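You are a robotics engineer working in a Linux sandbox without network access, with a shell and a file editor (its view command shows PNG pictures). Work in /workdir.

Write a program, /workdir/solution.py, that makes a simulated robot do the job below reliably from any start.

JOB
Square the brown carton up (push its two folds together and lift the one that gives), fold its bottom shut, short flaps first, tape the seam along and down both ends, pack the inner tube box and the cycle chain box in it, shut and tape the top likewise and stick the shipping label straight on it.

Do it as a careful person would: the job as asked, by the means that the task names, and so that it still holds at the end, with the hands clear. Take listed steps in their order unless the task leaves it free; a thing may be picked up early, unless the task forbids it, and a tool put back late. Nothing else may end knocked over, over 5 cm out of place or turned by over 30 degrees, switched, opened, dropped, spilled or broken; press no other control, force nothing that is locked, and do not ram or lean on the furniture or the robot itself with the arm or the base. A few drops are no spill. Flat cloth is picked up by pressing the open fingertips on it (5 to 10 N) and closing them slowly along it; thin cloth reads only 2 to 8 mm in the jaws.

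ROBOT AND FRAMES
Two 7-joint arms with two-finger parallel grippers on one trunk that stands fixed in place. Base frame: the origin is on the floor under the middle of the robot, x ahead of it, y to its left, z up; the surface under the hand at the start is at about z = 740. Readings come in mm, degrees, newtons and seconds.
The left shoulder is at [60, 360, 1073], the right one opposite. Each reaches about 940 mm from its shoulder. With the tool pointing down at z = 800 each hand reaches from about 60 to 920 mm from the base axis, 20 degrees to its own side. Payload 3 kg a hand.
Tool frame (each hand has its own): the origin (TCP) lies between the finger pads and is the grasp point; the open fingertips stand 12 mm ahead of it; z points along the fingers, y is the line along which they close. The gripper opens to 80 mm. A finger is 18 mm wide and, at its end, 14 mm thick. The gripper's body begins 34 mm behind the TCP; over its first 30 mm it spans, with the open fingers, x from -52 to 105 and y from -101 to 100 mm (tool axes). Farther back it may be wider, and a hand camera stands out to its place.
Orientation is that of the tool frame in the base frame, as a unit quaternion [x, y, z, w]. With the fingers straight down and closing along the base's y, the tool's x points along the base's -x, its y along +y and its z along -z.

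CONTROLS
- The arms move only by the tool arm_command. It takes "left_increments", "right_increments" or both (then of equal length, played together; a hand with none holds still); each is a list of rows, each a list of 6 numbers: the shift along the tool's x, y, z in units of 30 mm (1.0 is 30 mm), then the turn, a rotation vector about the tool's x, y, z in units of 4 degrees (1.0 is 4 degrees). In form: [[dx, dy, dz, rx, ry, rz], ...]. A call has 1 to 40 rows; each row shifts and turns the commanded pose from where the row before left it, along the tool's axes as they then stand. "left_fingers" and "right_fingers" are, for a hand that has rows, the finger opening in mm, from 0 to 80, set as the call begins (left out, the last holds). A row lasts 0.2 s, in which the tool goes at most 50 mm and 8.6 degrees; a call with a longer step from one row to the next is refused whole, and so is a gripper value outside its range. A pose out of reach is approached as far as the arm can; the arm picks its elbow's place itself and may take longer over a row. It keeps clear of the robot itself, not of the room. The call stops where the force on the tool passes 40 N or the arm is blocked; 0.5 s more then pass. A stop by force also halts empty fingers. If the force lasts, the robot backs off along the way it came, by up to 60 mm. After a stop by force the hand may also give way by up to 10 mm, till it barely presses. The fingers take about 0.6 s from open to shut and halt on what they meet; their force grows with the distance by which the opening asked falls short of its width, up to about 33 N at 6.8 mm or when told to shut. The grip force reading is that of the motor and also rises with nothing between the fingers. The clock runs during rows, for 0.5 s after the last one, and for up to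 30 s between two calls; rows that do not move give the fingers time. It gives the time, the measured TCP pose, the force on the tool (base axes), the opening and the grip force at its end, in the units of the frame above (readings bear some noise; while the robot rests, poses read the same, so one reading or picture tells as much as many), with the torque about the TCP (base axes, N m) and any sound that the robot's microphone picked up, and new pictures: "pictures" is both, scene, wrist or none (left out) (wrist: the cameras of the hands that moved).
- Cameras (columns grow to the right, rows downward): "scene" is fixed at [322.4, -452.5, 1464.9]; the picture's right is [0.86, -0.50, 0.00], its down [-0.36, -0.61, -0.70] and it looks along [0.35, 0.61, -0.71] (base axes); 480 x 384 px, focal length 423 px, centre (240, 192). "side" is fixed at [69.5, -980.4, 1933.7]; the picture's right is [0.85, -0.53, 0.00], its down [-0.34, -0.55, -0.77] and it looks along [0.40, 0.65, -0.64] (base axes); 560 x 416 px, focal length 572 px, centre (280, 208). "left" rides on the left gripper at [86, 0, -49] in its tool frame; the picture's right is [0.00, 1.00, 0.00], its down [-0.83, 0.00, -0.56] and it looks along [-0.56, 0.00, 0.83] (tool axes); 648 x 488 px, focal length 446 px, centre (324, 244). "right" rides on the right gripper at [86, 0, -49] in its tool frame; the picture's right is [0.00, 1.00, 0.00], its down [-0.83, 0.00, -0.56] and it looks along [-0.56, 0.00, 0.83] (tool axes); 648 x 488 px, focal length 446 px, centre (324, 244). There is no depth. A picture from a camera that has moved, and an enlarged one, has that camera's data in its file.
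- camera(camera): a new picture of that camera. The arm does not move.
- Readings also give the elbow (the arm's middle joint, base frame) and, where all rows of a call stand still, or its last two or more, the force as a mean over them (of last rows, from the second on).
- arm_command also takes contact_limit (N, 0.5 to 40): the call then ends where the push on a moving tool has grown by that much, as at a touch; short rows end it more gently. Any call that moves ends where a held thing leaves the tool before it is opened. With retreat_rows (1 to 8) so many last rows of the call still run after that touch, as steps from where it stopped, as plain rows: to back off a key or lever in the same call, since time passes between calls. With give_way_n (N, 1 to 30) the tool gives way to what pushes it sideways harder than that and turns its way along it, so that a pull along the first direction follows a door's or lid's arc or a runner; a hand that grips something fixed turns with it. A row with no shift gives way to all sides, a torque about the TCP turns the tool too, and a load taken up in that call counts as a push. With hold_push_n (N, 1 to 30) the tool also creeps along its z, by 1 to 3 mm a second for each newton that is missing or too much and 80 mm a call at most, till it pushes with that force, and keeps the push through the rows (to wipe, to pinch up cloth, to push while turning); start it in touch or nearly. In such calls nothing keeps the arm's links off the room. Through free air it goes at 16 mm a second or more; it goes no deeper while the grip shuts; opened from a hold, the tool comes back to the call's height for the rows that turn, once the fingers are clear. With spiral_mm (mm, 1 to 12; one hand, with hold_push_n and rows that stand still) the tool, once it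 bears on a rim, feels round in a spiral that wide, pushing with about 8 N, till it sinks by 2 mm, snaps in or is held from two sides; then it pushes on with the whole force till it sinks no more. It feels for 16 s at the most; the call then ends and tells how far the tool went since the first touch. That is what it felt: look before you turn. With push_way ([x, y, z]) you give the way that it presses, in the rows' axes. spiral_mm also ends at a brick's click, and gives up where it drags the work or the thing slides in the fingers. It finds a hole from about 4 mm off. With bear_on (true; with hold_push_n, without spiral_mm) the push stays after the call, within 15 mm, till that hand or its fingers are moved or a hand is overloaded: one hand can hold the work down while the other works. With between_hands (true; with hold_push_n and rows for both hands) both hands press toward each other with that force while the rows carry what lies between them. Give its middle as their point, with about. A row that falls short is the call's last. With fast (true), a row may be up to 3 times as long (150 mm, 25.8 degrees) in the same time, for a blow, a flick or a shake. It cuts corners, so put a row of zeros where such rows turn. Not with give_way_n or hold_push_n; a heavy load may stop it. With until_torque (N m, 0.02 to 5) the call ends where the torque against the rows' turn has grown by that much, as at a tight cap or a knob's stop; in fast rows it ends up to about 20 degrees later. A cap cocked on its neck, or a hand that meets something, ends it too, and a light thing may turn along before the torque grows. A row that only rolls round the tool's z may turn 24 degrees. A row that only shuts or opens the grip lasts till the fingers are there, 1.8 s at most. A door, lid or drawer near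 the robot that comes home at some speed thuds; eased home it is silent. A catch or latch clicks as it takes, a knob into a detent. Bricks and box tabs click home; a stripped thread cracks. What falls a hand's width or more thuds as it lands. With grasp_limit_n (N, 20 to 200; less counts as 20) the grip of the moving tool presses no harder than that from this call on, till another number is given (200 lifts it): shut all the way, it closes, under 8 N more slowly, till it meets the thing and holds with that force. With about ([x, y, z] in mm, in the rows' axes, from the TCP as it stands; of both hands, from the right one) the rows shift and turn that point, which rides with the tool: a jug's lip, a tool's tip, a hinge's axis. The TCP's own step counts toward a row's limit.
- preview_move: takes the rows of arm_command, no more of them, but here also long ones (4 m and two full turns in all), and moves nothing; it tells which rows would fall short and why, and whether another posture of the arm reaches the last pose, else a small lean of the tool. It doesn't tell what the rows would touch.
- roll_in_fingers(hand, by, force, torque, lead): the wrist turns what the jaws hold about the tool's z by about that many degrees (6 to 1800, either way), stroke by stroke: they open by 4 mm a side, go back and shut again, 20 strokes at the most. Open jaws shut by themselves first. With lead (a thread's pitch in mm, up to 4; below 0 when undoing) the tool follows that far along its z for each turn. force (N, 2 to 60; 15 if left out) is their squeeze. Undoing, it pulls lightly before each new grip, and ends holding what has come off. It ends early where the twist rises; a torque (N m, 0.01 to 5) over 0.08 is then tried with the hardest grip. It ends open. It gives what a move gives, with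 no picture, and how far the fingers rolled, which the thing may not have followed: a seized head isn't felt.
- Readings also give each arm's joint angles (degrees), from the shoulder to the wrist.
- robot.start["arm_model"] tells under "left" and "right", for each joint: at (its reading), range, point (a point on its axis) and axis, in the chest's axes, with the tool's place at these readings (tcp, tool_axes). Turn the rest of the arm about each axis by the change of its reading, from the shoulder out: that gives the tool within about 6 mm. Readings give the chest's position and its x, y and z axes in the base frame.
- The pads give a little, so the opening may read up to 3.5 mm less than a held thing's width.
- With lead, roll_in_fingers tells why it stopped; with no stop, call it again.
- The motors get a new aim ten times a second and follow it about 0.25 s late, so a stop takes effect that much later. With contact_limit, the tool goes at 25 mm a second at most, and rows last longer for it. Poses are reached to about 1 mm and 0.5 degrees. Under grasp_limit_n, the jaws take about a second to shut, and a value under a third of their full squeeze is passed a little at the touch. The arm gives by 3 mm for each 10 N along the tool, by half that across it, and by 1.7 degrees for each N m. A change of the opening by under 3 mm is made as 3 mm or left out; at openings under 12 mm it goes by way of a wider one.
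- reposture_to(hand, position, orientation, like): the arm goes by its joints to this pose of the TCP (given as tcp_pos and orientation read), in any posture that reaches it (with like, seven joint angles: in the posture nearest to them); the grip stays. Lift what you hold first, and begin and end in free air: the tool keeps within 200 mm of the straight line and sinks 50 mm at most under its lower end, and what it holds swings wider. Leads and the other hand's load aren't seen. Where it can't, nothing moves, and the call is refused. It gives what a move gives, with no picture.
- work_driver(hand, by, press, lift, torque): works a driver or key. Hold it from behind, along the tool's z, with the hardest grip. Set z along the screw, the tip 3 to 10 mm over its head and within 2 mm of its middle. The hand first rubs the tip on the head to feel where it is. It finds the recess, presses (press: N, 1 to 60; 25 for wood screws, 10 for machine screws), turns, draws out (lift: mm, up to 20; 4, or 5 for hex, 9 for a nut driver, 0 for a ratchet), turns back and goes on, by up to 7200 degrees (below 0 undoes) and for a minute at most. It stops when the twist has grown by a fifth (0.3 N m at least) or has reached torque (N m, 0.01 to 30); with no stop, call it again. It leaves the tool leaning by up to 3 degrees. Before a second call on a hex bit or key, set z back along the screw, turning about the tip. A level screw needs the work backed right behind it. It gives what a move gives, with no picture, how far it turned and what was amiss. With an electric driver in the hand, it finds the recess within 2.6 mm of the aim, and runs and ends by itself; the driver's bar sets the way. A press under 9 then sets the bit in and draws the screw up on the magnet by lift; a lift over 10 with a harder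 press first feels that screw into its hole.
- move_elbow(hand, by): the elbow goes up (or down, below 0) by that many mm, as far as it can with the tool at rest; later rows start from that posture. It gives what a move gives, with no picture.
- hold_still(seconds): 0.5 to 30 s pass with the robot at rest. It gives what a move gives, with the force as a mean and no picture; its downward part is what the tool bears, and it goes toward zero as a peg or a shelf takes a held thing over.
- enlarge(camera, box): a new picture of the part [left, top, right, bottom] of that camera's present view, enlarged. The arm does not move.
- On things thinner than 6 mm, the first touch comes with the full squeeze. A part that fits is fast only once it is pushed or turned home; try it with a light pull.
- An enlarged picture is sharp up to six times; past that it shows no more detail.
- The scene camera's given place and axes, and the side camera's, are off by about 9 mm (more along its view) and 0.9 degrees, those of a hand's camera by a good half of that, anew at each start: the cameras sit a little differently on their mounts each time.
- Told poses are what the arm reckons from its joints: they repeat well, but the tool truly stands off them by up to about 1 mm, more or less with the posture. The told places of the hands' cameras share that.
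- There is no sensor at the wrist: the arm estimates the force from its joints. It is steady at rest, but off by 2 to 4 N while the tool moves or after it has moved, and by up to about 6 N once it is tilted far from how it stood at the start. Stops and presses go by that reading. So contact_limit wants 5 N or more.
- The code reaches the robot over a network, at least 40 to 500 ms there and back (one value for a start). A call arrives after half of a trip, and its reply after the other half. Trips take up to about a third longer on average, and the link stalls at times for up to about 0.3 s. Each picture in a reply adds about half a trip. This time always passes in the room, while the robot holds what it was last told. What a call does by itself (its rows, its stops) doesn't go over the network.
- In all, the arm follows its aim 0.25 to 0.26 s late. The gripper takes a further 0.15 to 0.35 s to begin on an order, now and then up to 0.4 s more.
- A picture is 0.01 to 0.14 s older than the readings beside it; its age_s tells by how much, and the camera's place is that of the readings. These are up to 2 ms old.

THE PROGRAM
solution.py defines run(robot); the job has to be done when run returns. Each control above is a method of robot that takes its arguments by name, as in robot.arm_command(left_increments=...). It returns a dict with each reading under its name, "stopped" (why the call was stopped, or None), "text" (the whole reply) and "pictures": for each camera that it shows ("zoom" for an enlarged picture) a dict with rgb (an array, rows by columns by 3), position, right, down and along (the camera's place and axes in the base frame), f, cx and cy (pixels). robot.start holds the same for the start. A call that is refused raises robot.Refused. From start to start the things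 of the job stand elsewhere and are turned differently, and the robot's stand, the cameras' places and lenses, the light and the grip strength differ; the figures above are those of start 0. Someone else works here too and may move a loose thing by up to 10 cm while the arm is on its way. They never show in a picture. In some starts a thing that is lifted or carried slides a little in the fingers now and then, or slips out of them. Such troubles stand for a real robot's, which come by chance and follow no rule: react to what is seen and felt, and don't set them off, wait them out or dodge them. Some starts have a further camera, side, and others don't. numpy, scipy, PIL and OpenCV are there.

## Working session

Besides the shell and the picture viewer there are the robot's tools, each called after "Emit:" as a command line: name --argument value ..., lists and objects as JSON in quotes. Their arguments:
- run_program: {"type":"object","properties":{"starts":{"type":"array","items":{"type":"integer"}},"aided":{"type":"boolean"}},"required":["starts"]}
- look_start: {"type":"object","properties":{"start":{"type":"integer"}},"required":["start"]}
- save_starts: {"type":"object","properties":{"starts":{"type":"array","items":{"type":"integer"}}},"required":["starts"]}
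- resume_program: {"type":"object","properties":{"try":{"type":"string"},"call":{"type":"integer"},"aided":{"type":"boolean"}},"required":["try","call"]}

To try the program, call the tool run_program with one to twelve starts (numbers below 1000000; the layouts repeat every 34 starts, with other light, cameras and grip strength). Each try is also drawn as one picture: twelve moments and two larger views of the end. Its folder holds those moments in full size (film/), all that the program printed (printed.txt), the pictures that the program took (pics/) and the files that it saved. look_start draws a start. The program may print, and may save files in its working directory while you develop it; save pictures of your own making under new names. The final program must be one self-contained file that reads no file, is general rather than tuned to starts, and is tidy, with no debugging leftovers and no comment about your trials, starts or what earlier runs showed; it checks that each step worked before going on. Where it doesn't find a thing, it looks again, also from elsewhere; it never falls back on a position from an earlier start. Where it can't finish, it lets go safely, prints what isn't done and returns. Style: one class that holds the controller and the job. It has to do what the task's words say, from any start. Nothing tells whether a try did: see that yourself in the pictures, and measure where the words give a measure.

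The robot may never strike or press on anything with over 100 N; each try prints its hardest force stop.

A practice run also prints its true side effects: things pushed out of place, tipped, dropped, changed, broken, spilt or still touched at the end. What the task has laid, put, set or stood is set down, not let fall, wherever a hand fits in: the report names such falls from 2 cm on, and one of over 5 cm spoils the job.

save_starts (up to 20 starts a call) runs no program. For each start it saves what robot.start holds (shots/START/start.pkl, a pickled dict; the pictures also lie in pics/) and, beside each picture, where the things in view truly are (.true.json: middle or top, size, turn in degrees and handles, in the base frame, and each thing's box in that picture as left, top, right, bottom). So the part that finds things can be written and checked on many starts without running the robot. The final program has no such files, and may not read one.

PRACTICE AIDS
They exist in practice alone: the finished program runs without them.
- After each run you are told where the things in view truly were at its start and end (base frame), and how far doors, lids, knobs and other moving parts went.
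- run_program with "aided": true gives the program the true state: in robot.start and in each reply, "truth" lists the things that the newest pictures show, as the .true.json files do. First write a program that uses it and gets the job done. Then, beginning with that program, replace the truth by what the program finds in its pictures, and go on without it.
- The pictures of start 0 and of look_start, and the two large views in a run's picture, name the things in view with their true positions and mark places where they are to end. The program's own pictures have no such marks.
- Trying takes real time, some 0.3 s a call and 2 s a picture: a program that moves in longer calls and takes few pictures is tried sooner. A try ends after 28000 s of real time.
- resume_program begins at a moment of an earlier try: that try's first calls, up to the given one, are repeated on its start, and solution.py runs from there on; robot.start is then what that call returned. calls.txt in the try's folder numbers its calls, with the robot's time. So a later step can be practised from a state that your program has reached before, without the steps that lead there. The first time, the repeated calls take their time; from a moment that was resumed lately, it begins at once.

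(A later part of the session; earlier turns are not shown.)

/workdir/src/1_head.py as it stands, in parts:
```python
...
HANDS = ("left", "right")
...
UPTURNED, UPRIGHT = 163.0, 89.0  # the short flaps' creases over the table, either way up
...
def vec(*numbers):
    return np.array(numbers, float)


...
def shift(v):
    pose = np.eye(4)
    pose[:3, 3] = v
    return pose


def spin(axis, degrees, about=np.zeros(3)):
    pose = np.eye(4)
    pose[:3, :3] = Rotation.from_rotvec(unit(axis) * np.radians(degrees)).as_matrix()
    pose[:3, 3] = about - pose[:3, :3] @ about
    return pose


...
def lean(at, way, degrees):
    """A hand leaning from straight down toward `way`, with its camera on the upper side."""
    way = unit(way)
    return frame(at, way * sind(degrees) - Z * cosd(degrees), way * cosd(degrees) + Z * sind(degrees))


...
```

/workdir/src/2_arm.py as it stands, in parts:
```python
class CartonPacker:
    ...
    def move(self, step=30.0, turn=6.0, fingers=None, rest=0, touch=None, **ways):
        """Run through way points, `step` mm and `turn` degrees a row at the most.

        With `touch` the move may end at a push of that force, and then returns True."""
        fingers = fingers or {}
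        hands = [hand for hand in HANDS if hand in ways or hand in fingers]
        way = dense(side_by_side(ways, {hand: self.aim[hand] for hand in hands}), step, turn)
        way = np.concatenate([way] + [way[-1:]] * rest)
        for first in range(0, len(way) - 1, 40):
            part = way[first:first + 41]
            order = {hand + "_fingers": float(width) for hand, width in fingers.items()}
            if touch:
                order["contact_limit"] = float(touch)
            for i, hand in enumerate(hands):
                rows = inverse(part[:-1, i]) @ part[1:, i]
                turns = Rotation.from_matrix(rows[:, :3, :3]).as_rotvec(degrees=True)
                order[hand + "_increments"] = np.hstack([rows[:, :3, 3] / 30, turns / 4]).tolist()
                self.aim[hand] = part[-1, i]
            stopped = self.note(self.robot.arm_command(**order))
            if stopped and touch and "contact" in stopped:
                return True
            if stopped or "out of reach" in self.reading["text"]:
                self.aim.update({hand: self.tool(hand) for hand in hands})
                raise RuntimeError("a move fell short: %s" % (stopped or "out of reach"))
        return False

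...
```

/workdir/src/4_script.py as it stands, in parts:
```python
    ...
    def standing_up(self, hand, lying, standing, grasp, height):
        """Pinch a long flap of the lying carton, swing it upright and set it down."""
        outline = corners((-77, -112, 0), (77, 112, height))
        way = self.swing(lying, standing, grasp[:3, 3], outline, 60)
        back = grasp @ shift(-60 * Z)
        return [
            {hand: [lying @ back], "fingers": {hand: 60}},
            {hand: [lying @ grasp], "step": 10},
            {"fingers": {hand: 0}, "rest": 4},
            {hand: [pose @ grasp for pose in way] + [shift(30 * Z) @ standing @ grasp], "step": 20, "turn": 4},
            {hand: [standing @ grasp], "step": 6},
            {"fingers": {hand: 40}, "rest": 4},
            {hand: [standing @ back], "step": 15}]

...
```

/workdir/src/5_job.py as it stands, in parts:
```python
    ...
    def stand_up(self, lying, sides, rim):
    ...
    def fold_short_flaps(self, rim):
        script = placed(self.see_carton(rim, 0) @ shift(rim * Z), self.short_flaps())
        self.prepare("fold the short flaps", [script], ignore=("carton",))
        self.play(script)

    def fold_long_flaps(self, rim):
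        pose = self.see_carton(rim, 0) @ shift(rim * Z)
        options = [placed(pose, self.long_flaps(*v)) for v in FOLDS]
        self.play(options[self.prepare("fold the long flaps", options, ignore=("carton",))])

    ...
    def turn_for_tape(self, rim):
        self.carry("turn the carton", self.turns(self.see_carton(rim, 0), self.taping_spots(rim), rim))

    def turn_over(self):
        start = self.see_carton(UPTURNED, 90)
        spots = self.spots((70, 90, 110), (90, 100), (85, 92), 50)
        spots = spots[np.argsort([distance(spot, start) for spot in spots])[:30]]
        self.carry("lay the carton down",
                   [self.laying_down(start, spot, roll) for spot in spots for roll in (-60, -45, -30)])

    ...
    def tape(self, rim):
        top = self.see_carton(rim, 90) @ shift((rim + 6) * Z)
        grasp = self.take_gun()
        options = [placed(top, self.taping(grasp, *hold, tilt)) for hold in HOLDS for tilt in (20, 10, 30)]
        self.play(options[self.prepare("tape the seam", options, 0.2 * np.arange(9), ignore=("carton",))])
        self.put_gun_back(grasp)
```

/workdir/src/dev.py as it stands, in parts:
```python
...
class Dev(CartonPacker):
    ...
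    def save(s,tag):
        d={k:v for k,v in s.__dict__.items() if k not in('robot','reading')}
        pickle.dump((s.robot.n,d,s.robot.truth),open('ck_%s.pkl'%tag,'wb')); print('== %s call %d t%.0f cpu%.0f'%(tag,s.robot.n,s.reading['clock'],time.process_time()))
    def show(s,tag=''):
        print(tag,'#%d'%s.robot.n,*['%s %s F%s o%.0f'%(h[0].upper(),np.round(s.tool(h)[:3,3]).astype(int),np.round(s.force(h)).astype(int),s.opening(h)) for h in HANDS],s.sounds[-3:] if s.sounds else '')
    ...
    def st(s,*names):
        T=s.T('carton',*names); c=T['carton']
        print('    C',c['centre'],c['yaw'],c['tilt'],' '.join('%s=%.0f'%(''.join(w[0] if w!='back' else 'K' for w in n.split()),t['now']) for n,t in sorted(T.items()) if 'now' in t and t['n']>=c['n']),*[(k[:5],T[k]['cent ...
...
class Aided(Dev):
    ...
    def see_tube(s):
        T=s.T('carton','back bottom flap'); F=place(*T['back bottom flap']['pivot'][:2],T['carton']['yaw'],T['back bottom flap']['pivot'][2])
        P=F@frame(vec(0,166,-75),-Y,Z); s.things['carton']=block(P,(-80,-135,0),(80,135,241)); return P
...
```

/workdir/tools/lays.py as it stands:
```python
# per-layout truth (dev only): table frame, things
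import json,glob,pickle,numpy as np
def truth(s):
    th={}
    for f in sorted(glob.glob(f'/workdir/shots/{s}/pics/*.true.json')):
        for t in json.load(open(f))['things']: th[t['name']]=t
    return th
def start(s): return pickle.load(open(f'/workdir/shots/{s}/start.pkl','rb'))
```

```bash
cd /workdir && cat src/5_job.py src/9_tail.py
```

```text
    # ------------------------------------------------------------------ choosing where to work

    def spots(self, yaws, half, support, spacing=40):
        """Poses within reach at which a rectangle is clear of other things and its support on the table."""
        poses = np.array([place(x, y, yaw) for x in np.arange(250, 800, spacing)
                          for y in np.arange(-500, 450, spacing) for yaw in yaws])
        short = 1 - self.inside_edge(poses, support)
        poses[:, :3, 3] += np.outer(np.where(short < spacing, np.maximum(short, 0), 0), self.edge[:3])
        reach = np.max([norm(poses[:, :2, 3] - arm["points"][0, :2]) for arm in self.arms.values()], 0)
        near = norm(poses[:, :3, 3] - self.bench) < 240
        poses = poses[near & (reach < 880) & (self.inside_edge(poses, support) > 0)]
        return poses[self.clearance(poses, half) > 12]

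    def inside_edge(self, poses, half):
        return (carried(poses, outline_points(half)) @ self.edge[:3] - self.edge[3]).min(-1)

    def clearance(self, poses, half):
        return self.gap(carried(poses, outline_points(half) + 20 * Z), 0, self.solids(("table", "carton")))

    def best_spots(self, spots, tests, costs=0.0, keep=(24, 10, 6)):
        """The spots at which one of each test's scripts can be played best, the best first."""
        scores, costs = np.full(len(spots), 20.0), costs + np.zeros(len(spots))
        for test, count in zip(tests, keep):
            scripts = [test(spot) for spot in spots]
            rated = self.rate([s for options in scripts for s in options], ("carton",))
            scores = np.minimum(scores, np.reshape([s for s, _ in rated], (len(spots), -1)).max(1))
            order = np.argsort(costs - scores + 100 * (scores < 0))[:count]
            spots, scores, costs = spots[order], scores[order], costs[order]
        good = scores >= min(scores[0], max(scores[0] - 6, 2))
        return spots[good], scores[good]

    def far_left(self, spots):
        return np.maximum(0, norm(spots[:, :2, 3] - self.arms["left"]["points"][0, :2]) - 720) / 8

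    def closing_spots(self, rim):
        raised, later = shift(rim * Z), self.taping_spots(rim)[:3]
        return self.best_spots(self.spots((-15, 0, 15, 30), (90, 125), (85, 120)), [
            lambda spot: [placed(spot @ raised, self.short_flaps())],
            lambda spot: [placed(spot @ raised, self.long_flaps(*v)) for v in FOLDS],
            lambda spot: [script for _, script in self.turns(spot, later, rim)]], keep=(30, 16, 6))[0]

    def taping_spots(self, rim):
        raised = shift((rim + 6) * Z)
        spots = self.spots((55, 70, 85, 100, 115), (90, 125), (85, 120))
        if rim == UPTURNED:
            rated = self.rate([self.laying_down(spot, spot, -45)[1] for spot in spots], ("carton",))
            spots = spots[[score > 2 for score, _ in rated]]
        self.load["right"] = self.gun_balls(GUN_GRASP)
        spots = self.best_spots(spots, [
            lambda spot: [[step for step in placed(spot @ raised, self.taping(GUN_GRASP, 25, 15, 20))
                           if "left" not in step]],
            lambda spot: [placed(spot @ raised, self.taping(GUN_GRASP, *hold, 20)) for hold in HOLDS]],
            self.far_left(spots), keep=(40, 10))[0]
        self.load["right"] = np.zeros((0, 4))
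        return spots

    @staticmethod
    def gun_balls(grasp):
        return np.column_stack([carried(inverse(grasp), GUN_BALLS[:, :3]), GUN_BALLS[:, 3]])

    # ------------------------------------------------------------------ the job

    def slide_flat(self, flat, goals):
        """One stroke that slides the flat carton toward one of the goals, around other things."""
        to_middle, half = shift(FLAT / 2 * X), (FLAT / 2, 121)
        start, strokes = flat @ to_middle, {}
        inward = self.edge[:3]
        for goal, share, back, aside in itertools.product(goals, (1, 0.6, 0.3), (0, 50, 100), (0, -40, 40)):
            bulge = aside * np.cross(Z, inward) - back * inward
            way = np.array([shift(bulge * sind(180 * t)) @ between(start, goal, t)
                            for t in np.linspace(0, share, 9)])
            clear = self.clearance(way, half)
            cost = (20 * (1 - share) + distance(start, goal) / 60 + norm(bulge) / 40
                    + max(0, min(clear[0], 8) - clear.min()))
            if self.inside_edge(way, (0, 0)).min() > 45:
                strokes.setdefault(share, []).append((cost, way @ inverse(to_middle)))
        options = []
        for cost, way in (s for group in strokes.values() for s in sorted(group, key=lambda s: s[0])[:8]):
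            for near, far in ((35, 335), (35, 250), (120, 335)):
                if min(self.inside_edge(way @ shift(x * X), (0, 0)).min() for x in (near, far)) > 20:
                    options += [(cost - (far - near) / 40, list(way), dict(zip(hands, (near, far))), slant)
                                for hands in (HANDS, HANDS[::-1]) for slant in (0, 30)]
        for goal, hand in itertools.product(goals, HANDS):
            way = np.array([shift(t * (goal - start)[:3, 3]) @ start for t in (0, 0.5, 1)])
            clear = self.clearance(way, half)
            options.append((max(0, min(clear[0], 8) - clear.min()) + distance(start, goal) / 60
                            + 30 * abs(wrap(heading(goal) - heading(start))) * 3 / distance(start, goal),
                            list(way @ inverse(to_middle)), {hand: 220}, 0))
        costs, ways, spots, slants = zip(*options)
        scripts = list(map(self.sliding, ways, spots, slants))
        chosen = self.prepare("slide the carton", scripts, np.array(costs), ("carton",))
        self.play(scripts[chosen])
        self.at["carton"] = ways[chosen][-1]

    def square_up(self):
        from_middle = shift(-FLAT / 2 * X)
        flat = self.see_flat()
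        self.bench = carried(flat, FLAT / 2 * X)
        goals = self.spots(np.arange(-160, -55, 12), (FLAT / 2 + 15, 121), (FLAT / 2 + 15, 58), 24)
        goals, scores = self.best_spots(
            goals, [lambda spot: [placed(spot @ from_middle, self.squaring())]],
            [distance(goal @ from_middle, flat) / 60 for goal in goals], keep=(4,))
        for attempt in range(6):
            script = placed(flat, self.squaring())
            if (self.rate([script], ("carton",))[0][0] > min(scores[0] - 3, 6 - attempt)
                    and self.inside_edge(flat @ inverse(from_middle), (FLAT / 2 + 10, 52)) > 0):
                break
            self.slide_flat(flat, goals)
            flat = self.see_flat()
        self.prepare("square the carton", [script], ignore=("carton",))
        self.play(script)
        self.at["carton"] = flat @ frame(vec(281, 120.5, 75), -Y, Z)

    def stand_up(self, lying, sides, rim):
        height, options = rim + 78, []
        for spot in self.closing_spots(rim)[:4]:
            for hand, side, slant, flip, turn in itertools.product(HANDS, sides, (-45, 0, 45), (0, 180), (0, 180)):
                grasp = lean(vec(side * 75, 0, height - 14), Y, slant) @ spin(Z, flip)
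                standing = spot @ spin(Z, turn)
                if (lying[:3, :3] @ grasp[:3, 2])[2] < 0.1 and np.trace(lying[:3, :3].T @ standing[:3, :3]) > -0.5:
                    options.append((standing, self.standing_up(hand, lying, standing, grasp, height)))
        self.carry("stand the carton up", options)

    def carry(self, what, options):
        ends, scripts = zip(*options)
        chosen = self.prepare(what, scripts, ignore=("carton",))
        self.play(scripts[chosen])
        self.at["carton"] = ends[chosen]

    def fold_short_flaps(self, rim):
        script = placed(self.see_carton(rim, 0) @ shift(rim * Z), self.short_flaps())
        self.prepare("fold the short flaps", [script], ignore=("carton",))
        self.play(script)

    def fold_long_flaps(self, rim):
        pose = self.see_carton(rim, 0) @ shift(rim * Z)
        options = [placed(pose, self.long_flaps(*v)) for v in FOLDS]
        self.play(options[self.prepare("fold the long flaps", options, ignore=("carton",))])

    def turns(self, start, spots, rim):
        return [(spot, self.turning(start, spot @ spin(Z, turn), rim, vec(side, 1, 0), slant))
                for spot in spots for turn, side, slant in ((0, 1, 0), (180, -1, 0), (0, 1, 20))]

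    def turn_for_tape(self, rim):
        self.carry("turn the carton", self.turns(self.see_carton(rim, 0), self.taping_spots(rim), rim))

    def turn_over(self):
        start = self.see_carton(UPTURNED, 90)
        spots = self.spots((70, 90, 110), (90, 100), (85, 92), 50)
        spots = spots[np.argsort([distance(spot, start) for spot in spots])[:30]]
        self.carry("lay the carton down",
                   [self.laying_down(start, spot, roll) for spot in spots for roll in (-60, -45, -30)])

    def take_gun(self):
        gun = self.at["gun"]
        grasp = gun @ GUN_GRASP
        script = [dict(right=[shift(110 * Z) @ grasp], fingers=dict(right=60)), dict(right=[grasp], step=12),
                  dict(fingers=dict(right=0), rest=4), dict(right=[shift(200 * Z) @ grasp], step=20)]
        self.prepare("take the tape gun", [script], ignore=("gun",))
        self.play(script)
        self.forget("gun")
        self.load["right"] = self.gun_balls(GUN_GRASP)
        return GUN_GRASP

    def put_gun_back(self, grasp):
        grasp = self.at["gun"] @ grasp
        script = [dict(right=[shift(h * Z) @ grasp for h in (200, 20)], step=20), dict(right=[grasp], step=4),
                  dict(fingers=dict(right=50), rest=4), dict(right=[shift(120 * Z) @ grasp], step=20)]
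        self.prepare("put the tape gun back", [script], ignore=("table",))
        self.play(script)
        self.load["right"] = np.zeros((0, 4))
        self.mark_gun(self.at["gun"])

    def forget(self, thing):
        self.things = {name: planes for name, planes in self.things.items() if name.split()[0] != thing}

    def mark_gun(self, pose):
        self.at["gun"] = pose
        self.things["gun"] = drum(pose @ shift(vec(35.5, 9.5, 0)), 53, 29)
        self.things["gun nose"] = block(pose, (60, -63, -29), (153, -15, 29))
        self.things["gun handle"] = block(pose, (-153, -28, -29), (-18, -6, 15))

    def tape(self, rim):
        top = self.see_carton(rim, 90) @ shift((rim + 6) * Z)
        grasp = self.take_gun()
        options = [placed(top, self.taping(grasp, *hold, tilt)) for hold in HOLDS for tilt in (20, 10, 30)]
        self.play(options[self.prepare("tape the seam", options, 0.2 * np.arange(9), ignore=("carton",))])
        self.put_gun_back(grasp)


def run(robot):
    CartonPacker(robot).run()
```

```bash
cd /workdir && cat src/dev.py exp.py tools/build.py tools/fake.py
```

```text
# ======================= development harness =======================
import pickle, base64, time, traceback, zlib
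np.set_printoptions(precision=1, suppress=True, linewidth=170)
def xyz(T): return '(%.0f,%.0f,%.0f|%.0f)'%(*T[:3,3],heading(T))
class Counted:
    def __init__(s,r,n=0): s.r=r; s.n=n; s.start=r.start; s.Refused=r.Refused; s.truth={}; s.eat(r.start)
    def eat(s,a):
        for t in a.get('truth',[]): s.truth[t['name'].replace('brown carton ','').replace('brown carton','carton')]=dict(t,n=s.n)
    def __getattr__(s,k):
        def f(**kw):
            s.n+=1; a=getattr(s.r,k)(**kw)
            if a.get('pictures'): s.eat(a)
            return a
        return f
class Dev(CartonPacker):
    verbose=True
    def save(s,tag):
        d={k:v for k,v in s.__dict__.items() if k not in('robot','reading')}
        pickle.dump((s.robot.n,d,s.robot.truth),open('ck_%s.pkl'%tag,'wb')); print('== %s call %d t%.0f cpu%.0f'%(tag,s.robot.n,s.reading['clock'],time.process_time()))
    def show(s,tag=''):
        print(tag,'#%d'%s.robot.n,*['%s %s F%s o%.0f'%(h[0].upper(),np.round(s.tool(h)[:3,3]).astype(int),np.round(s.force(h)).astype(int),s.opening(h)) for h in HANDS],s.sounds[-3:] if s.sounds else '')
    def play(s,script):
        for st in script:
            s.move(**st)
            if s.verbose>1: s.show()
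    def prepare(s,what,scripts,costs=0.0,ignore=()):
        t=time.process_time(); rate=s.rate; got=[]
        def spy(*a,**k):
            r=rate(*a,**k); got.append(r); return r
        s.rate=spy
        try: i=CartonPacker.prepare(s,what,scripts,costs,ignore)
        except RuntimeError: print('  FAILED',what,np.sort([x for x,_ in got[0]])[::-1][:5]); s.why(scripts[np.argmax([x for x,_ in got[0]])],ignore); raise
        finally: del s.rate
        if s.verbose: print('  %s: option %d/%d score %.1f cpu %.1f #%d'%(what,i,len(scripts),got[0][i][0],time.process_time()-t,s.robot.n))
        return i
    def why(s,script,ignore=('carton',)):
        line=timeline(script); best={}
        for h,w in line.items():
            held=np.vstack([s.hand_balls(h)]); c=carried(w,held[:,:3]); o=h+':'
            for k,pl in {**s.room,**s.things}.items():
                g=s.gap(c,held[:,3],[pl])
                if k not in ignore and g.min()<25: o+=' %s %.0f@%d'%(k,g.min(),g.argmin())
            f=s.postures(h,[w],40,list(s.room)+list(s.things),(np.zeros((1,3)),vec(0)))[0]
            if f:
                sc,q=f[0]; a=s.arms[h]; m=np.minimum(q-a['low'],a['high']-q); m[:,3]=np.minimum(m[:,3],q[:,3]-35); k,j=np.unravel_index(m.argmin(),m.shape); g=s.own_gap(*s.balls(h,q))
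                o+=' | arm %.0f q%d %.0f@%d/%d own %.0f@%d miss %.0f'%(sc,j+1,m.min(),k,len(w),g.min(),g.argmin(),norm(s.forward(h,q)[0][:,:3,3]-w[:,:3,3]).max()); best[h]=q
            else: o+=' | no posture'
            print('   ',o)
        if len(best)==2:
            g=s.apart(*(s.balls(h,q) for h,q in best.items())); L=16; g[:,L:,L:]=99; print('    pair %.0f'%g.min(),np.unravel_index(g.argmin(),g.shape))
    def T(s,*names):
        n0=s.robot.n
        for cam in ('side','scene','left','right'):
            s.robot.camera(camera=cam)
            if all(s.robot.truth.get(k,{}).get('n',-1)>n0 for k in names): break
        else: print('  (stale truth)',[k for k in names if s.robot.truth.get(k,{}).get('n',-1)<=n0])
        return s.robot.truth
    def st(s,*names):
        T=s.T('carton',*names); c=T['carton']
        print('    C',c['centre'],c['yaw'],c['tilt'],' '.join('%s=%.0f'%(''.join(w[0] if w!='back' else 'K' for w in n.split()),t['now']) for n,t in sorted(T.items()) if 'now' in t and t['n']>=c['n']),*[(k[:5],T[k]['centre'],T[k]['yaw'],T[k]['tilt']) for k in names])
    def true_room(s,origin,yaw,T):
        F=place(*origin,yaw); s.table=F
        big=lambda lo,hi:block(F,lo,hi)
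        s.room['left']=big((-3e3,0,0),(3e3,99,3e3))[[4]]; s.room['back']=big((685,0,0),(999,1,1))[[3]]
        L=F@shift(vec(457,-510,0))@spin(Z,-4.5)
        s.room['leaflet']=np.vstack([block(L@spin(Y,35),(0,-215,0),(300,215,325))[[1,3,4]],[[0,0,1,1010]]])
        s.edge=-big((0,0,0),(1,1,1))[3]; s.at={}
        for k,n,h in (('blue','inner tube box',(58,26,24)),('orange','cycle chain box',(50,27,16)),('label','shipping label',None),('gun','red tape gun',(153,63,29))):
            t=T.get(n) or dict(centre=carried(F,vec(227,-758,29)),yaw=yaw+5)
            s.at[k]=place(*t['centre'][:2],t['yaw'],t['centre'][2])
            s.things[k]=block(s.at[k],-vec(*h),h) if h else block(s.at[k],(-60,-33,-75),(60,85,1))
        s.mark_gun(s.at['gun'])
class Aided(Dev):
    def see_flat(s):
        c=s.T('carton')['carton']; F=place(*c['centre'][:2],c['yaw'])@shift(-110*X); s.things['carton']=block(F,(0,-121,0),(371,121,14)); return F
    def see_tube(s):
        T=s.T('carton','back bottom flap'); F=place(*T['back bottom flap']['pivot'][:2],T['carton']['yaw'],T['back bottom flap']['pivot'][2])
        P=F@frame(vec(0,166,-75),-Y,Z); s.things['carton']=block(P,(-80,-135,0),(80,135,241)); return P
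    def see_carton(s,rim,yaw):
        T=s.T('carton'); c=T['carton']; sh=[T[n]['now'] if n!='back wall' else 180-T[n]['now'] for n in ('left wall','right wall','back wall') if T.get(n,{}).get('n',-1)>=c['n']] or [90]
        u=spin(Z,c['yaw'])[:3,0]; w=np.cross(Z,u)*(1 if rim>100 else -1); p=vec(*c['centre'])+76.5*(cosd(sh[0])*u+sind(sh[0])*w)
        P=place(*p[:2],yaw+wrap(c['yaw']+90-yaw,180)); s.things['carton']=block(P,(-80,-115,0),(80,115,rim+80)); print('   carton',xyz(P),sh[0]); return P
def run(robot):
    r=Counted(robot)
    if 'arm_model' not in r.start: r.start=dict(pickle.loads(zlib.decompress(base64.b64decode(START))),**r.start)
    b=KIND(r)
    if STATE:
        r.n,d,tr=pickle.loads(zlib.decompress(base64.b64decode(STATE))); b.__dict__.update(d); r.truth=dict(tr,**r.truth)
    try: main(b)
    except Exception:
        print(''.join(traceback.format_exc().splitlines(True)[-9:])[-900:]); b.show(); print(b.reading['text'][-300:]); r.camera(camera='side')
KIND=Aided
def main(b):
    b.true_room((375,575),0,b.T('inner tube box','cycle chain box','shipping label'))
    b.square_up(); b.st(); b.save('squared')
    b.stand_up(b.see_tube(),(1,),UPTURNED); b.st(); b.save('stood')
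    b.fold_short_flaps(UPTURNED); b.st(); b.save('short')
    b.fold_long_flaps(UPTURNED); b.st(); b.save('long')
    b.verbose=2
    b.turn_for_tape(UPTURNED); b.st(); b.save('turned')
    b.tape(UPTURNED); b.st(); print(b.sounds); b.save('taped')
    b.turn_over(); b.st(); b.save('laid')
#!/usr/bin/env python3
# build.py [RUN:TAG]  -> dev solution.py ;  build.py final
import sys,glob,pickle,zlib,base64,re
src=''.join(open(f).read() for f in sorted(glob.glob('/workdir/src/[0-9]*.py')))
if sys.argv[1:]==['final']: open('/workdir/solution.py','w').write(src); sys.exit()
enc=lambda b:repr(base64.b64encode(zlib.compress(b)))
state='None'; s=9
if len(sys.argv)>1:
    r,tag=sys.argv[1].split(':'); d=sorted(glob.glob(f'/workdir/runs/{r}_*'))[0]; s=int(d.split('start')[1])%34
    b=open(glob.glob(f'{d}/**/ck_{tag}.pkl',recursive=True)[0],'rb').read(); state=enc(b); print('resume',d.split('/')[-1],'call',pickle.loads(b)[0])
st=pickle.load(open(f'/workdir/shots/{s}/start.pkl','rb'))
open('/workdir/solution.py','w').write(src+open('/workdir/src/dev.py').read()+'STATE=%s\nSTART=%s\n'%(state,enc(pickle.dumps({k:st[k] for k in('arm_model','chest position')})))+open('/workdir/exp.py').read())
# kinematics-only robot: fake.py layouts...  (runs the planning of the whole job with perfect outcomes)
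import sys,glob,os,io,contextlib
os.environ['OMP_NUM_THREADS']=os.environ['OPENBLAS_NUM_THREADS']='1'
sys.path.insert(0,'/workdir/tools')
import lays
exec(''.join(open(f).read() for f in sorted(glob.glob('/workdir/src/[0-9]*.py')))+open('/workdir/src/dev.py').read())
class FakeRobot:
    class Refused(Exception): pass
    def __init__(s,n): s.start=lays.start(n); s.now={k:v for k,v in s.start.items() if k!='pictures'}; s.now['text']=''; s.k=CartonPacker(s); s.n=0
    def set(s,h,q):
        T=s.k.forward(h,q)[0][0]; s.now=dict(s.now,**{h+'_tcp_pos':T[:3,3],h+'_orientation':Rotation.from_matrix(T[:3,:3]).as_quat(),h+'_joint angles':q[0]}); s.k.reading=s.now
    def arm_command(s,**kw):
        s.n+=1
        for h in HANDS:
            if h+'_increments' in kw:
                T=s.k.tool(h); q=s.k.joints(h)[None]
                for r in np.array(kw[h+'_increments']):
                    D=shift(r[:3]*30); D[:3,:3]=Rotation.from_rotvec(r[3:]*4,degrees=True).as_matrix(); T=T@D
                    if r.any(): q,e=s.k.solve(h,T,q,2); assert e[0]<3,'fell short'
                s.set(h,s.k.solve(h,T,q,4)[0]); s.now[h+'_opening']=kw.get(h+'_fingers',s.now[h+'_opening'])
        return s.now
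    def reposture_to(s,hand,like,**k): s.n+=1; s.set(hand,np.array([like])); return s.now
    def hold_still(s,**k): return s.now
    def camera(s,**k): return s.now
class Fake(Dev):
    def see_flat(s):
        F=s.at['carton']; s.things['carton']=block(F,(0,-121,0),(371,121,14)); s.log+=' flat'+s.tab(F@shift(185*X)); return F
    def see_tube(s):
        P=s.at['carton']; s.things['carton']=block(P,(-80,-135,0),(80,135,241 if 'up' not in s.log.split() else 169)); return P
    def see_carton(s,rim,yaw):
        P=s.at['carton']; P=place(*P[:2,3],yaw+wrap(heading(P)-yaw,180)); s.things['carton']=block(P,(-80,-115,0),(80,115,rim+80))
        if s.tab(P) not in s.log[-60:]: s.log+=' '+s.tab(P)
        return P
    def tab(s,P): return '(%.0f,%.0f|%.0f)'%(*(inverse(s.table)@P)[:2,3],heading(P))
    def prepare(s,what,*a,**k):
        f=io.StringIO()
        try:
            with contextlib.redirect_stdout(f): i=Dev.prepare(s,what,*a,**k)
        except RuntimeError: s.log+=f.getvalue().strip(); raise
        s.log+=' %s:%.0f'%(what[:4].strip(),float(f.getvalue().split('score')[-1].split()[0])); return i
BASE={1:(-425,-525),3:(-425,-575),6:(-425,-525),8:(-375,-525),18:(-425,-525),23:(-425,-525),32:(-475,-525)}
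def make(n):
    T=lays.truth(n); b=Fake(FakeRobot(n)); b.log=''
    if 'red tape gun' in T: g=T['red tape gun']; F=place(*g['centre'][:2],g['yaw']-5)@shift(vec(-227,758,0)); b.true_room(F[:2,3],g['yaw']-5,T)
    else: b.true_room(-vec(*BASE[n]),0,T)
    c=T['brown carton inside']; b.at['carton']=place(*c['top'][:2],c['yaw'])@shift(vec(-110,40,0))
    return b
def job(b):
    b.square_up(); b.stand_up(b.see_tube(),(1,),UPTURNED)
    for rim in (UPTURNED,UPRIGHT):
        b.fold_short_flaps(rim); b.fold_long_flaps(rim); b.turn_for_tape(rim); b.tape(rim)
        if rim==UPTURNED:
            b.turn_over(); b.log+=' up '; b.stand_up(b.see_tube(),(1,-1),UPRIGHT)
            for k in ('blue','orange'): del b.things[k]
def one(n):
    b=make(n); t=time.process_time()
    try: job(b)
    except (RuntimeError,AssertionError,ValueError) as e: b.log+=' !! %s'%e
    return '%d #%d %.0fs%s'%(n,b.robot.n,time.process_time()-t,b.log)
if __name__=='__main__':
    from multiprocessing import Pool
    for r in Pool(2).imap(one,[int(a) for a in sys.argv[1:]] or range(34)): print(r,flush=True)
```

```bash
cd /workdir && ls runs | tail -5; ls runs/051_start9 runs/051_start9/film runs/051_start9/pics; cat runs/051_start9/printed.txt; tail -12 runs/051_start9/calls.txt | cut -c1-250; grep -rh "stopped\|contact" runs/*/printed.txt | grep -i "limit\|touch\|grew\|grown" | sort | uniq -c | sort -rn | head; cat tools/last.sh tools/m.py
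```

```text
047_start9
048_start9
049_start9
050_start9
051_start9
runs/051_start9:
calls.txt
ck_squared.pkl
film
film.png
pics
printed.txt
solution.py

runs/051_start9/film:
00_0s.png
01_9s.png
02_21s.png
03_28s.png
04_34s.png
05_48s.png
06_55s.png
07_67s.png
08_79s.png
09_84s.png
10_98s.png
11_100s.png

runs/051_start9/pics:
000_left.json
000_left.png
000_right.json
000_right.png
000_scene.json
000_scene.png
000_side.json
000_side.png
001_side.json
001_side.png
002_side.json
002_side.png
017_side.json
017_side.png
032_side.json
032_side.png
033_side.json
033_side.png
047_side.json
047_side.png
  slide the carton: option 20/296 score 11.5 cpu 1.9 #7
  square the carton: option 0/1 score 20.0 cpu 0.1 #15
    C [489.0, 26.0, 742.0] -136.0 0 Kbf=0 Ktf=0 Kw=97 lbf=0 ltf=0 lw=83 rbf=0 rtf=0 rw=83
== squared call 23 t66 cpu7
  stand the carton up: option 25/48 score 17.4 cpu 0.4 #27
  File "solution.py", line 888, in carry
    self.play(scripts[chosen])
    ~~~~~~~~~^^^^^^^^^^^^^^^^^
  File "solution.py", line 978, in play
    s.move(**st)
    ~~~~~~^^^^^^
  File "solution.py", line 261, in move
    raise RuntimeError("a move fell short: %s" % (stopped or "out of reach"))
RuntimeError: a move fell short: stopped in row 5 (left hand): the force on the tool passed its limit at 48 N (the readings are from after the stop); the commanded pose is now the measured one

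 #32 L [568  96 988] F[0 0 3] o3 R [ 388  -69 1032] F[ 2 -2  0] o40 
tion: [0.3, -0.3, 1073.0]
chest axes: [[1.0, 0.0, -0.0002], [0.0, 1.0, 0.0003], [0.0002, -0.0003, 1.0]]
stops so far: 1, the hardest at 48 N
stopped in row 5 (left hand): the force on the tool passed its limit at 48 N (the readings are from after the stop); the commanded pose is now the measured one
21 66.0 s arm_command
22 66.3 s camera
23 66.8 s camera
24 79.1 s reposture_to
25 82.1 s reposture_to
26 84.4 s reposture_to
27 85.9 s arm_command
28 88.1 s arm_command
29 90.6 s arm_command
30 97.8 s arm_command
31 99.7 s arm_command
32 100.0 s camera
      1 stopped in row 6 (right hand): the force on the tool passed its limit at 47 N (the readings are from after the stop); the commanded pose is now the measured one
      1 stopped in row 5 (left hand): the force on the tool passed its limit at 48 N (the readings are from after the stop); the commanded pose is now the measured one
      1 STOP stopped in row 9 (left hand): the force on the tool passed its limit at 43 N (the readings
      1 STOP stopped in row 7 (right hand): the force on the tool passed its limit at 40 N (the reading
      1 STOP stopped in row 7 (left hand): the force on the tool passed its limit at 43 N (the readings
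      1 STOP stopped in row 6 (right hand): the force on the tool passed its limit at 84 N (the readings are from after the stop); the commanded pose is now the measured one
      1 STOP stopped in row 5 (right hand): the force on the tool passed its limit at 49 N (the reading
      1 STOP stopped in row 5 (right hand): the force on the tool passed its limit at 43 N (the reading
      1 STOP stopped in row 4 (right hand): the force on the tool passed its limit at 55 N (the reading
      1 STOP stopped in row 4 (right hand): the force on the tool passed its limit at 54 N (the reading
#!/bin/bash
# last.sh n cols width [glob]
d=$(ls -d runs/* | tail -1); python3 tools/m.py v/b.png $2 $3 $(ls $d/pics/*${4:-}.png | tail -$1); echo $d
import sys
from PIL import Image,ImageDraw
# m.py out cols width files...
out,n,w=sys.argv[1],int(sys.argv[2]),int(sys.argv[3]); fs=sys.argv[4:]
ims=[]
for f in fs:
    im=Image.open(f).convert('RGB'); im=im.resize((w,int(im.height*w/im.width)),Image.LANCZOS); ImageDraw.Draw(im).text((4,4),'/'.join(f.split('/')[-3::2])[:-4],fill=(255,255,0)); ims.append(im)
h=max(i.height for i in ims)
M=Image.new('RGB',(w*min(n,len(ims)),h*((len(ims)+n-1)//n)))
for i,im in enumerate(ims): M.paste(im,(w*(i%n),h*(i//n)))
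M.save(out)
```

```bash
cd /workdir && python3 tools/m.py v/b.png 2 700 runs/051_start9/film/09_84s.png runs/051_start9/film/10_98s.png runs/051_start9/film/11_100s.png runs/051_start9/pics/047_side.png
```

```text
(no output)
```

View /workdir/v/b.png

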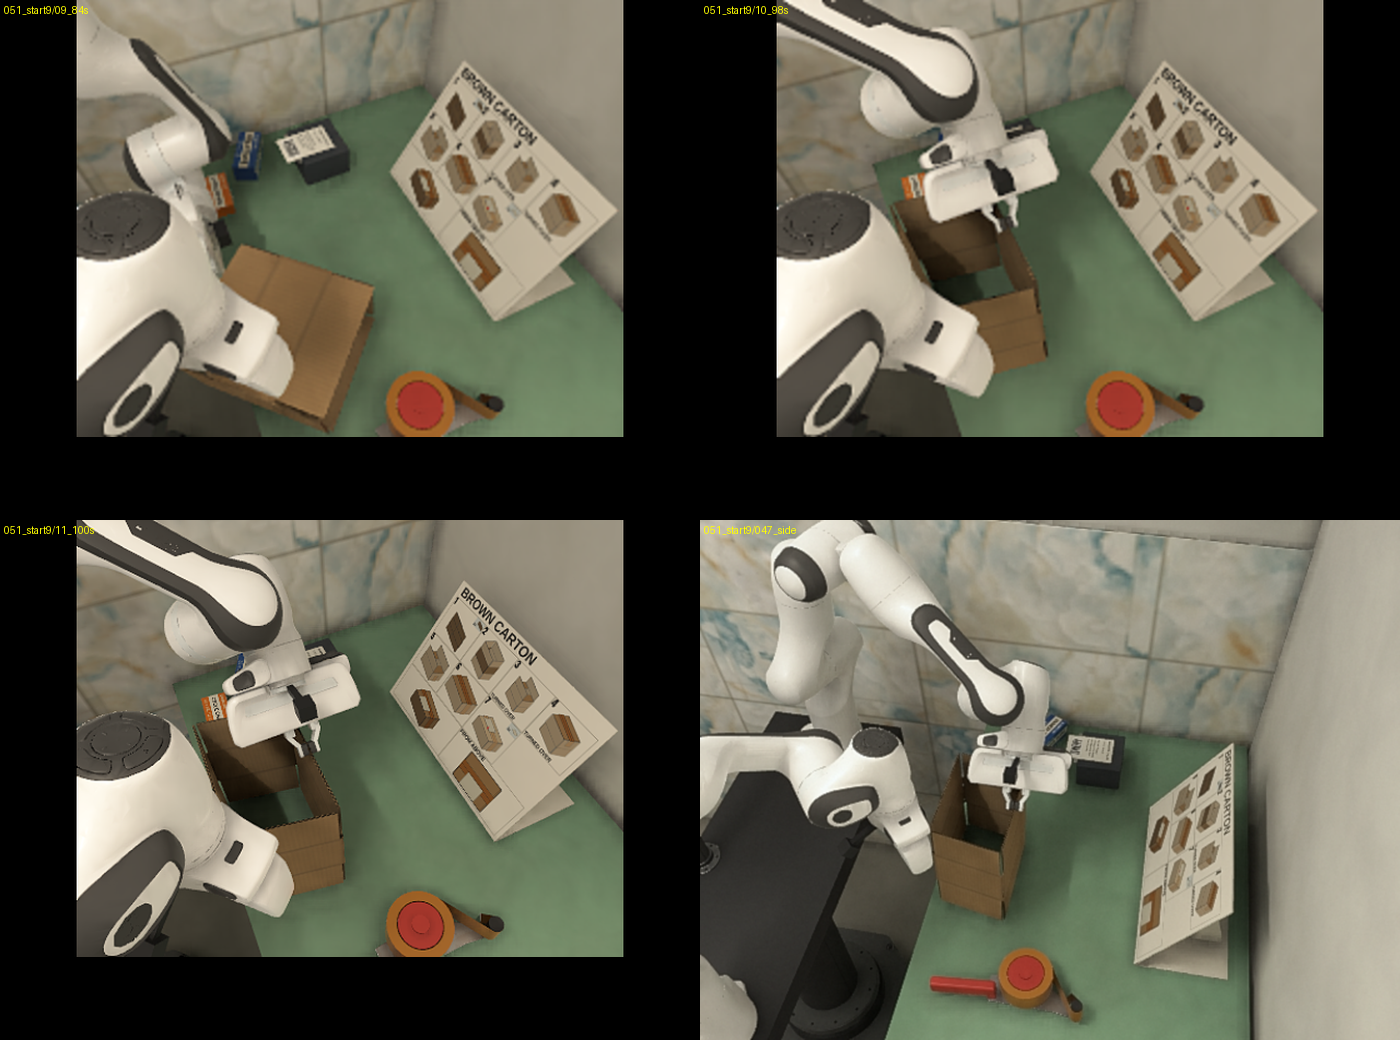

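```bash
cd /workdir
python3 - <<'E'
import re
p='src/5_job.py'; s=open(p).read()
s=s.replace("""            for hand, side, slant, flip, turn in itertools.product(HANDS, sides, (-45, 0, 45), (0, 180), (0, 180)):
                grasp = lean(vec(side * 75, 0, height - 14), Y, slant) @ spin(Z, flip)
""","""            for hand, side, way, (slant, along), turn in itertools.product(
                    HANDS, sides, (Y, -Y), ((0, 0), (22, 0), (50, 92)), (0, 180)):
                grasp = lean(vec(side * 75, 0, height - 15) - along * way, way, slant)
""")
open(p,'w').write(s)
p='src/4_script.py'; s=open(p).read()
s=s.replace("""            {hand: [standing @ grasp], "step": 6},
""","""            {hand: [shift(-4 * Z) @ standing @ grasp], "step": 5, "touch": 8},
""")
open(p,'w').write(s)
p='src/2_arm.py'; s=open(p).read()
s=s.replace("""            if stopped and touch and "contact" in stopped:
""","""            if stopped and touch and "passed its limit" not in stopped and "blocked" not in stopped:
""")
open(p,'w').write(s)
p='src/dev.py'; s=open(p).read()
s=s.replace("""            if s.verbose>1: s.show()
""","""            if s.verbose>1: s.show()
            if s.reading['stopped']: print('   stop:',s.reading['stopped'][:150])
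""")
open(p,'w').write(s)
E
cat > exp.py <<'E'
KIND=Aided
def main(b):
    b.stand_up(b.see_tube(),(1,),UPTURNED); b.st(); b.save('stood')
    b.fold_short_flaps(UPTURNED); b.st(); b.save('short')
    b.fold_long_flaps(UPTURNED); b.st(); b.save('long')
    b.verbose=2
    b.turn_for_tape(UPTURNED); b.st(); b.save('turned')
    b.tape(UPTURNED); b.st(); print(b.sounds); b.save('taped')
    b.turn_over(); b.st(); b.save('laid')
E
python3 tools/build.py 051:squared
```

```text
resume 051_start9 call 23
```

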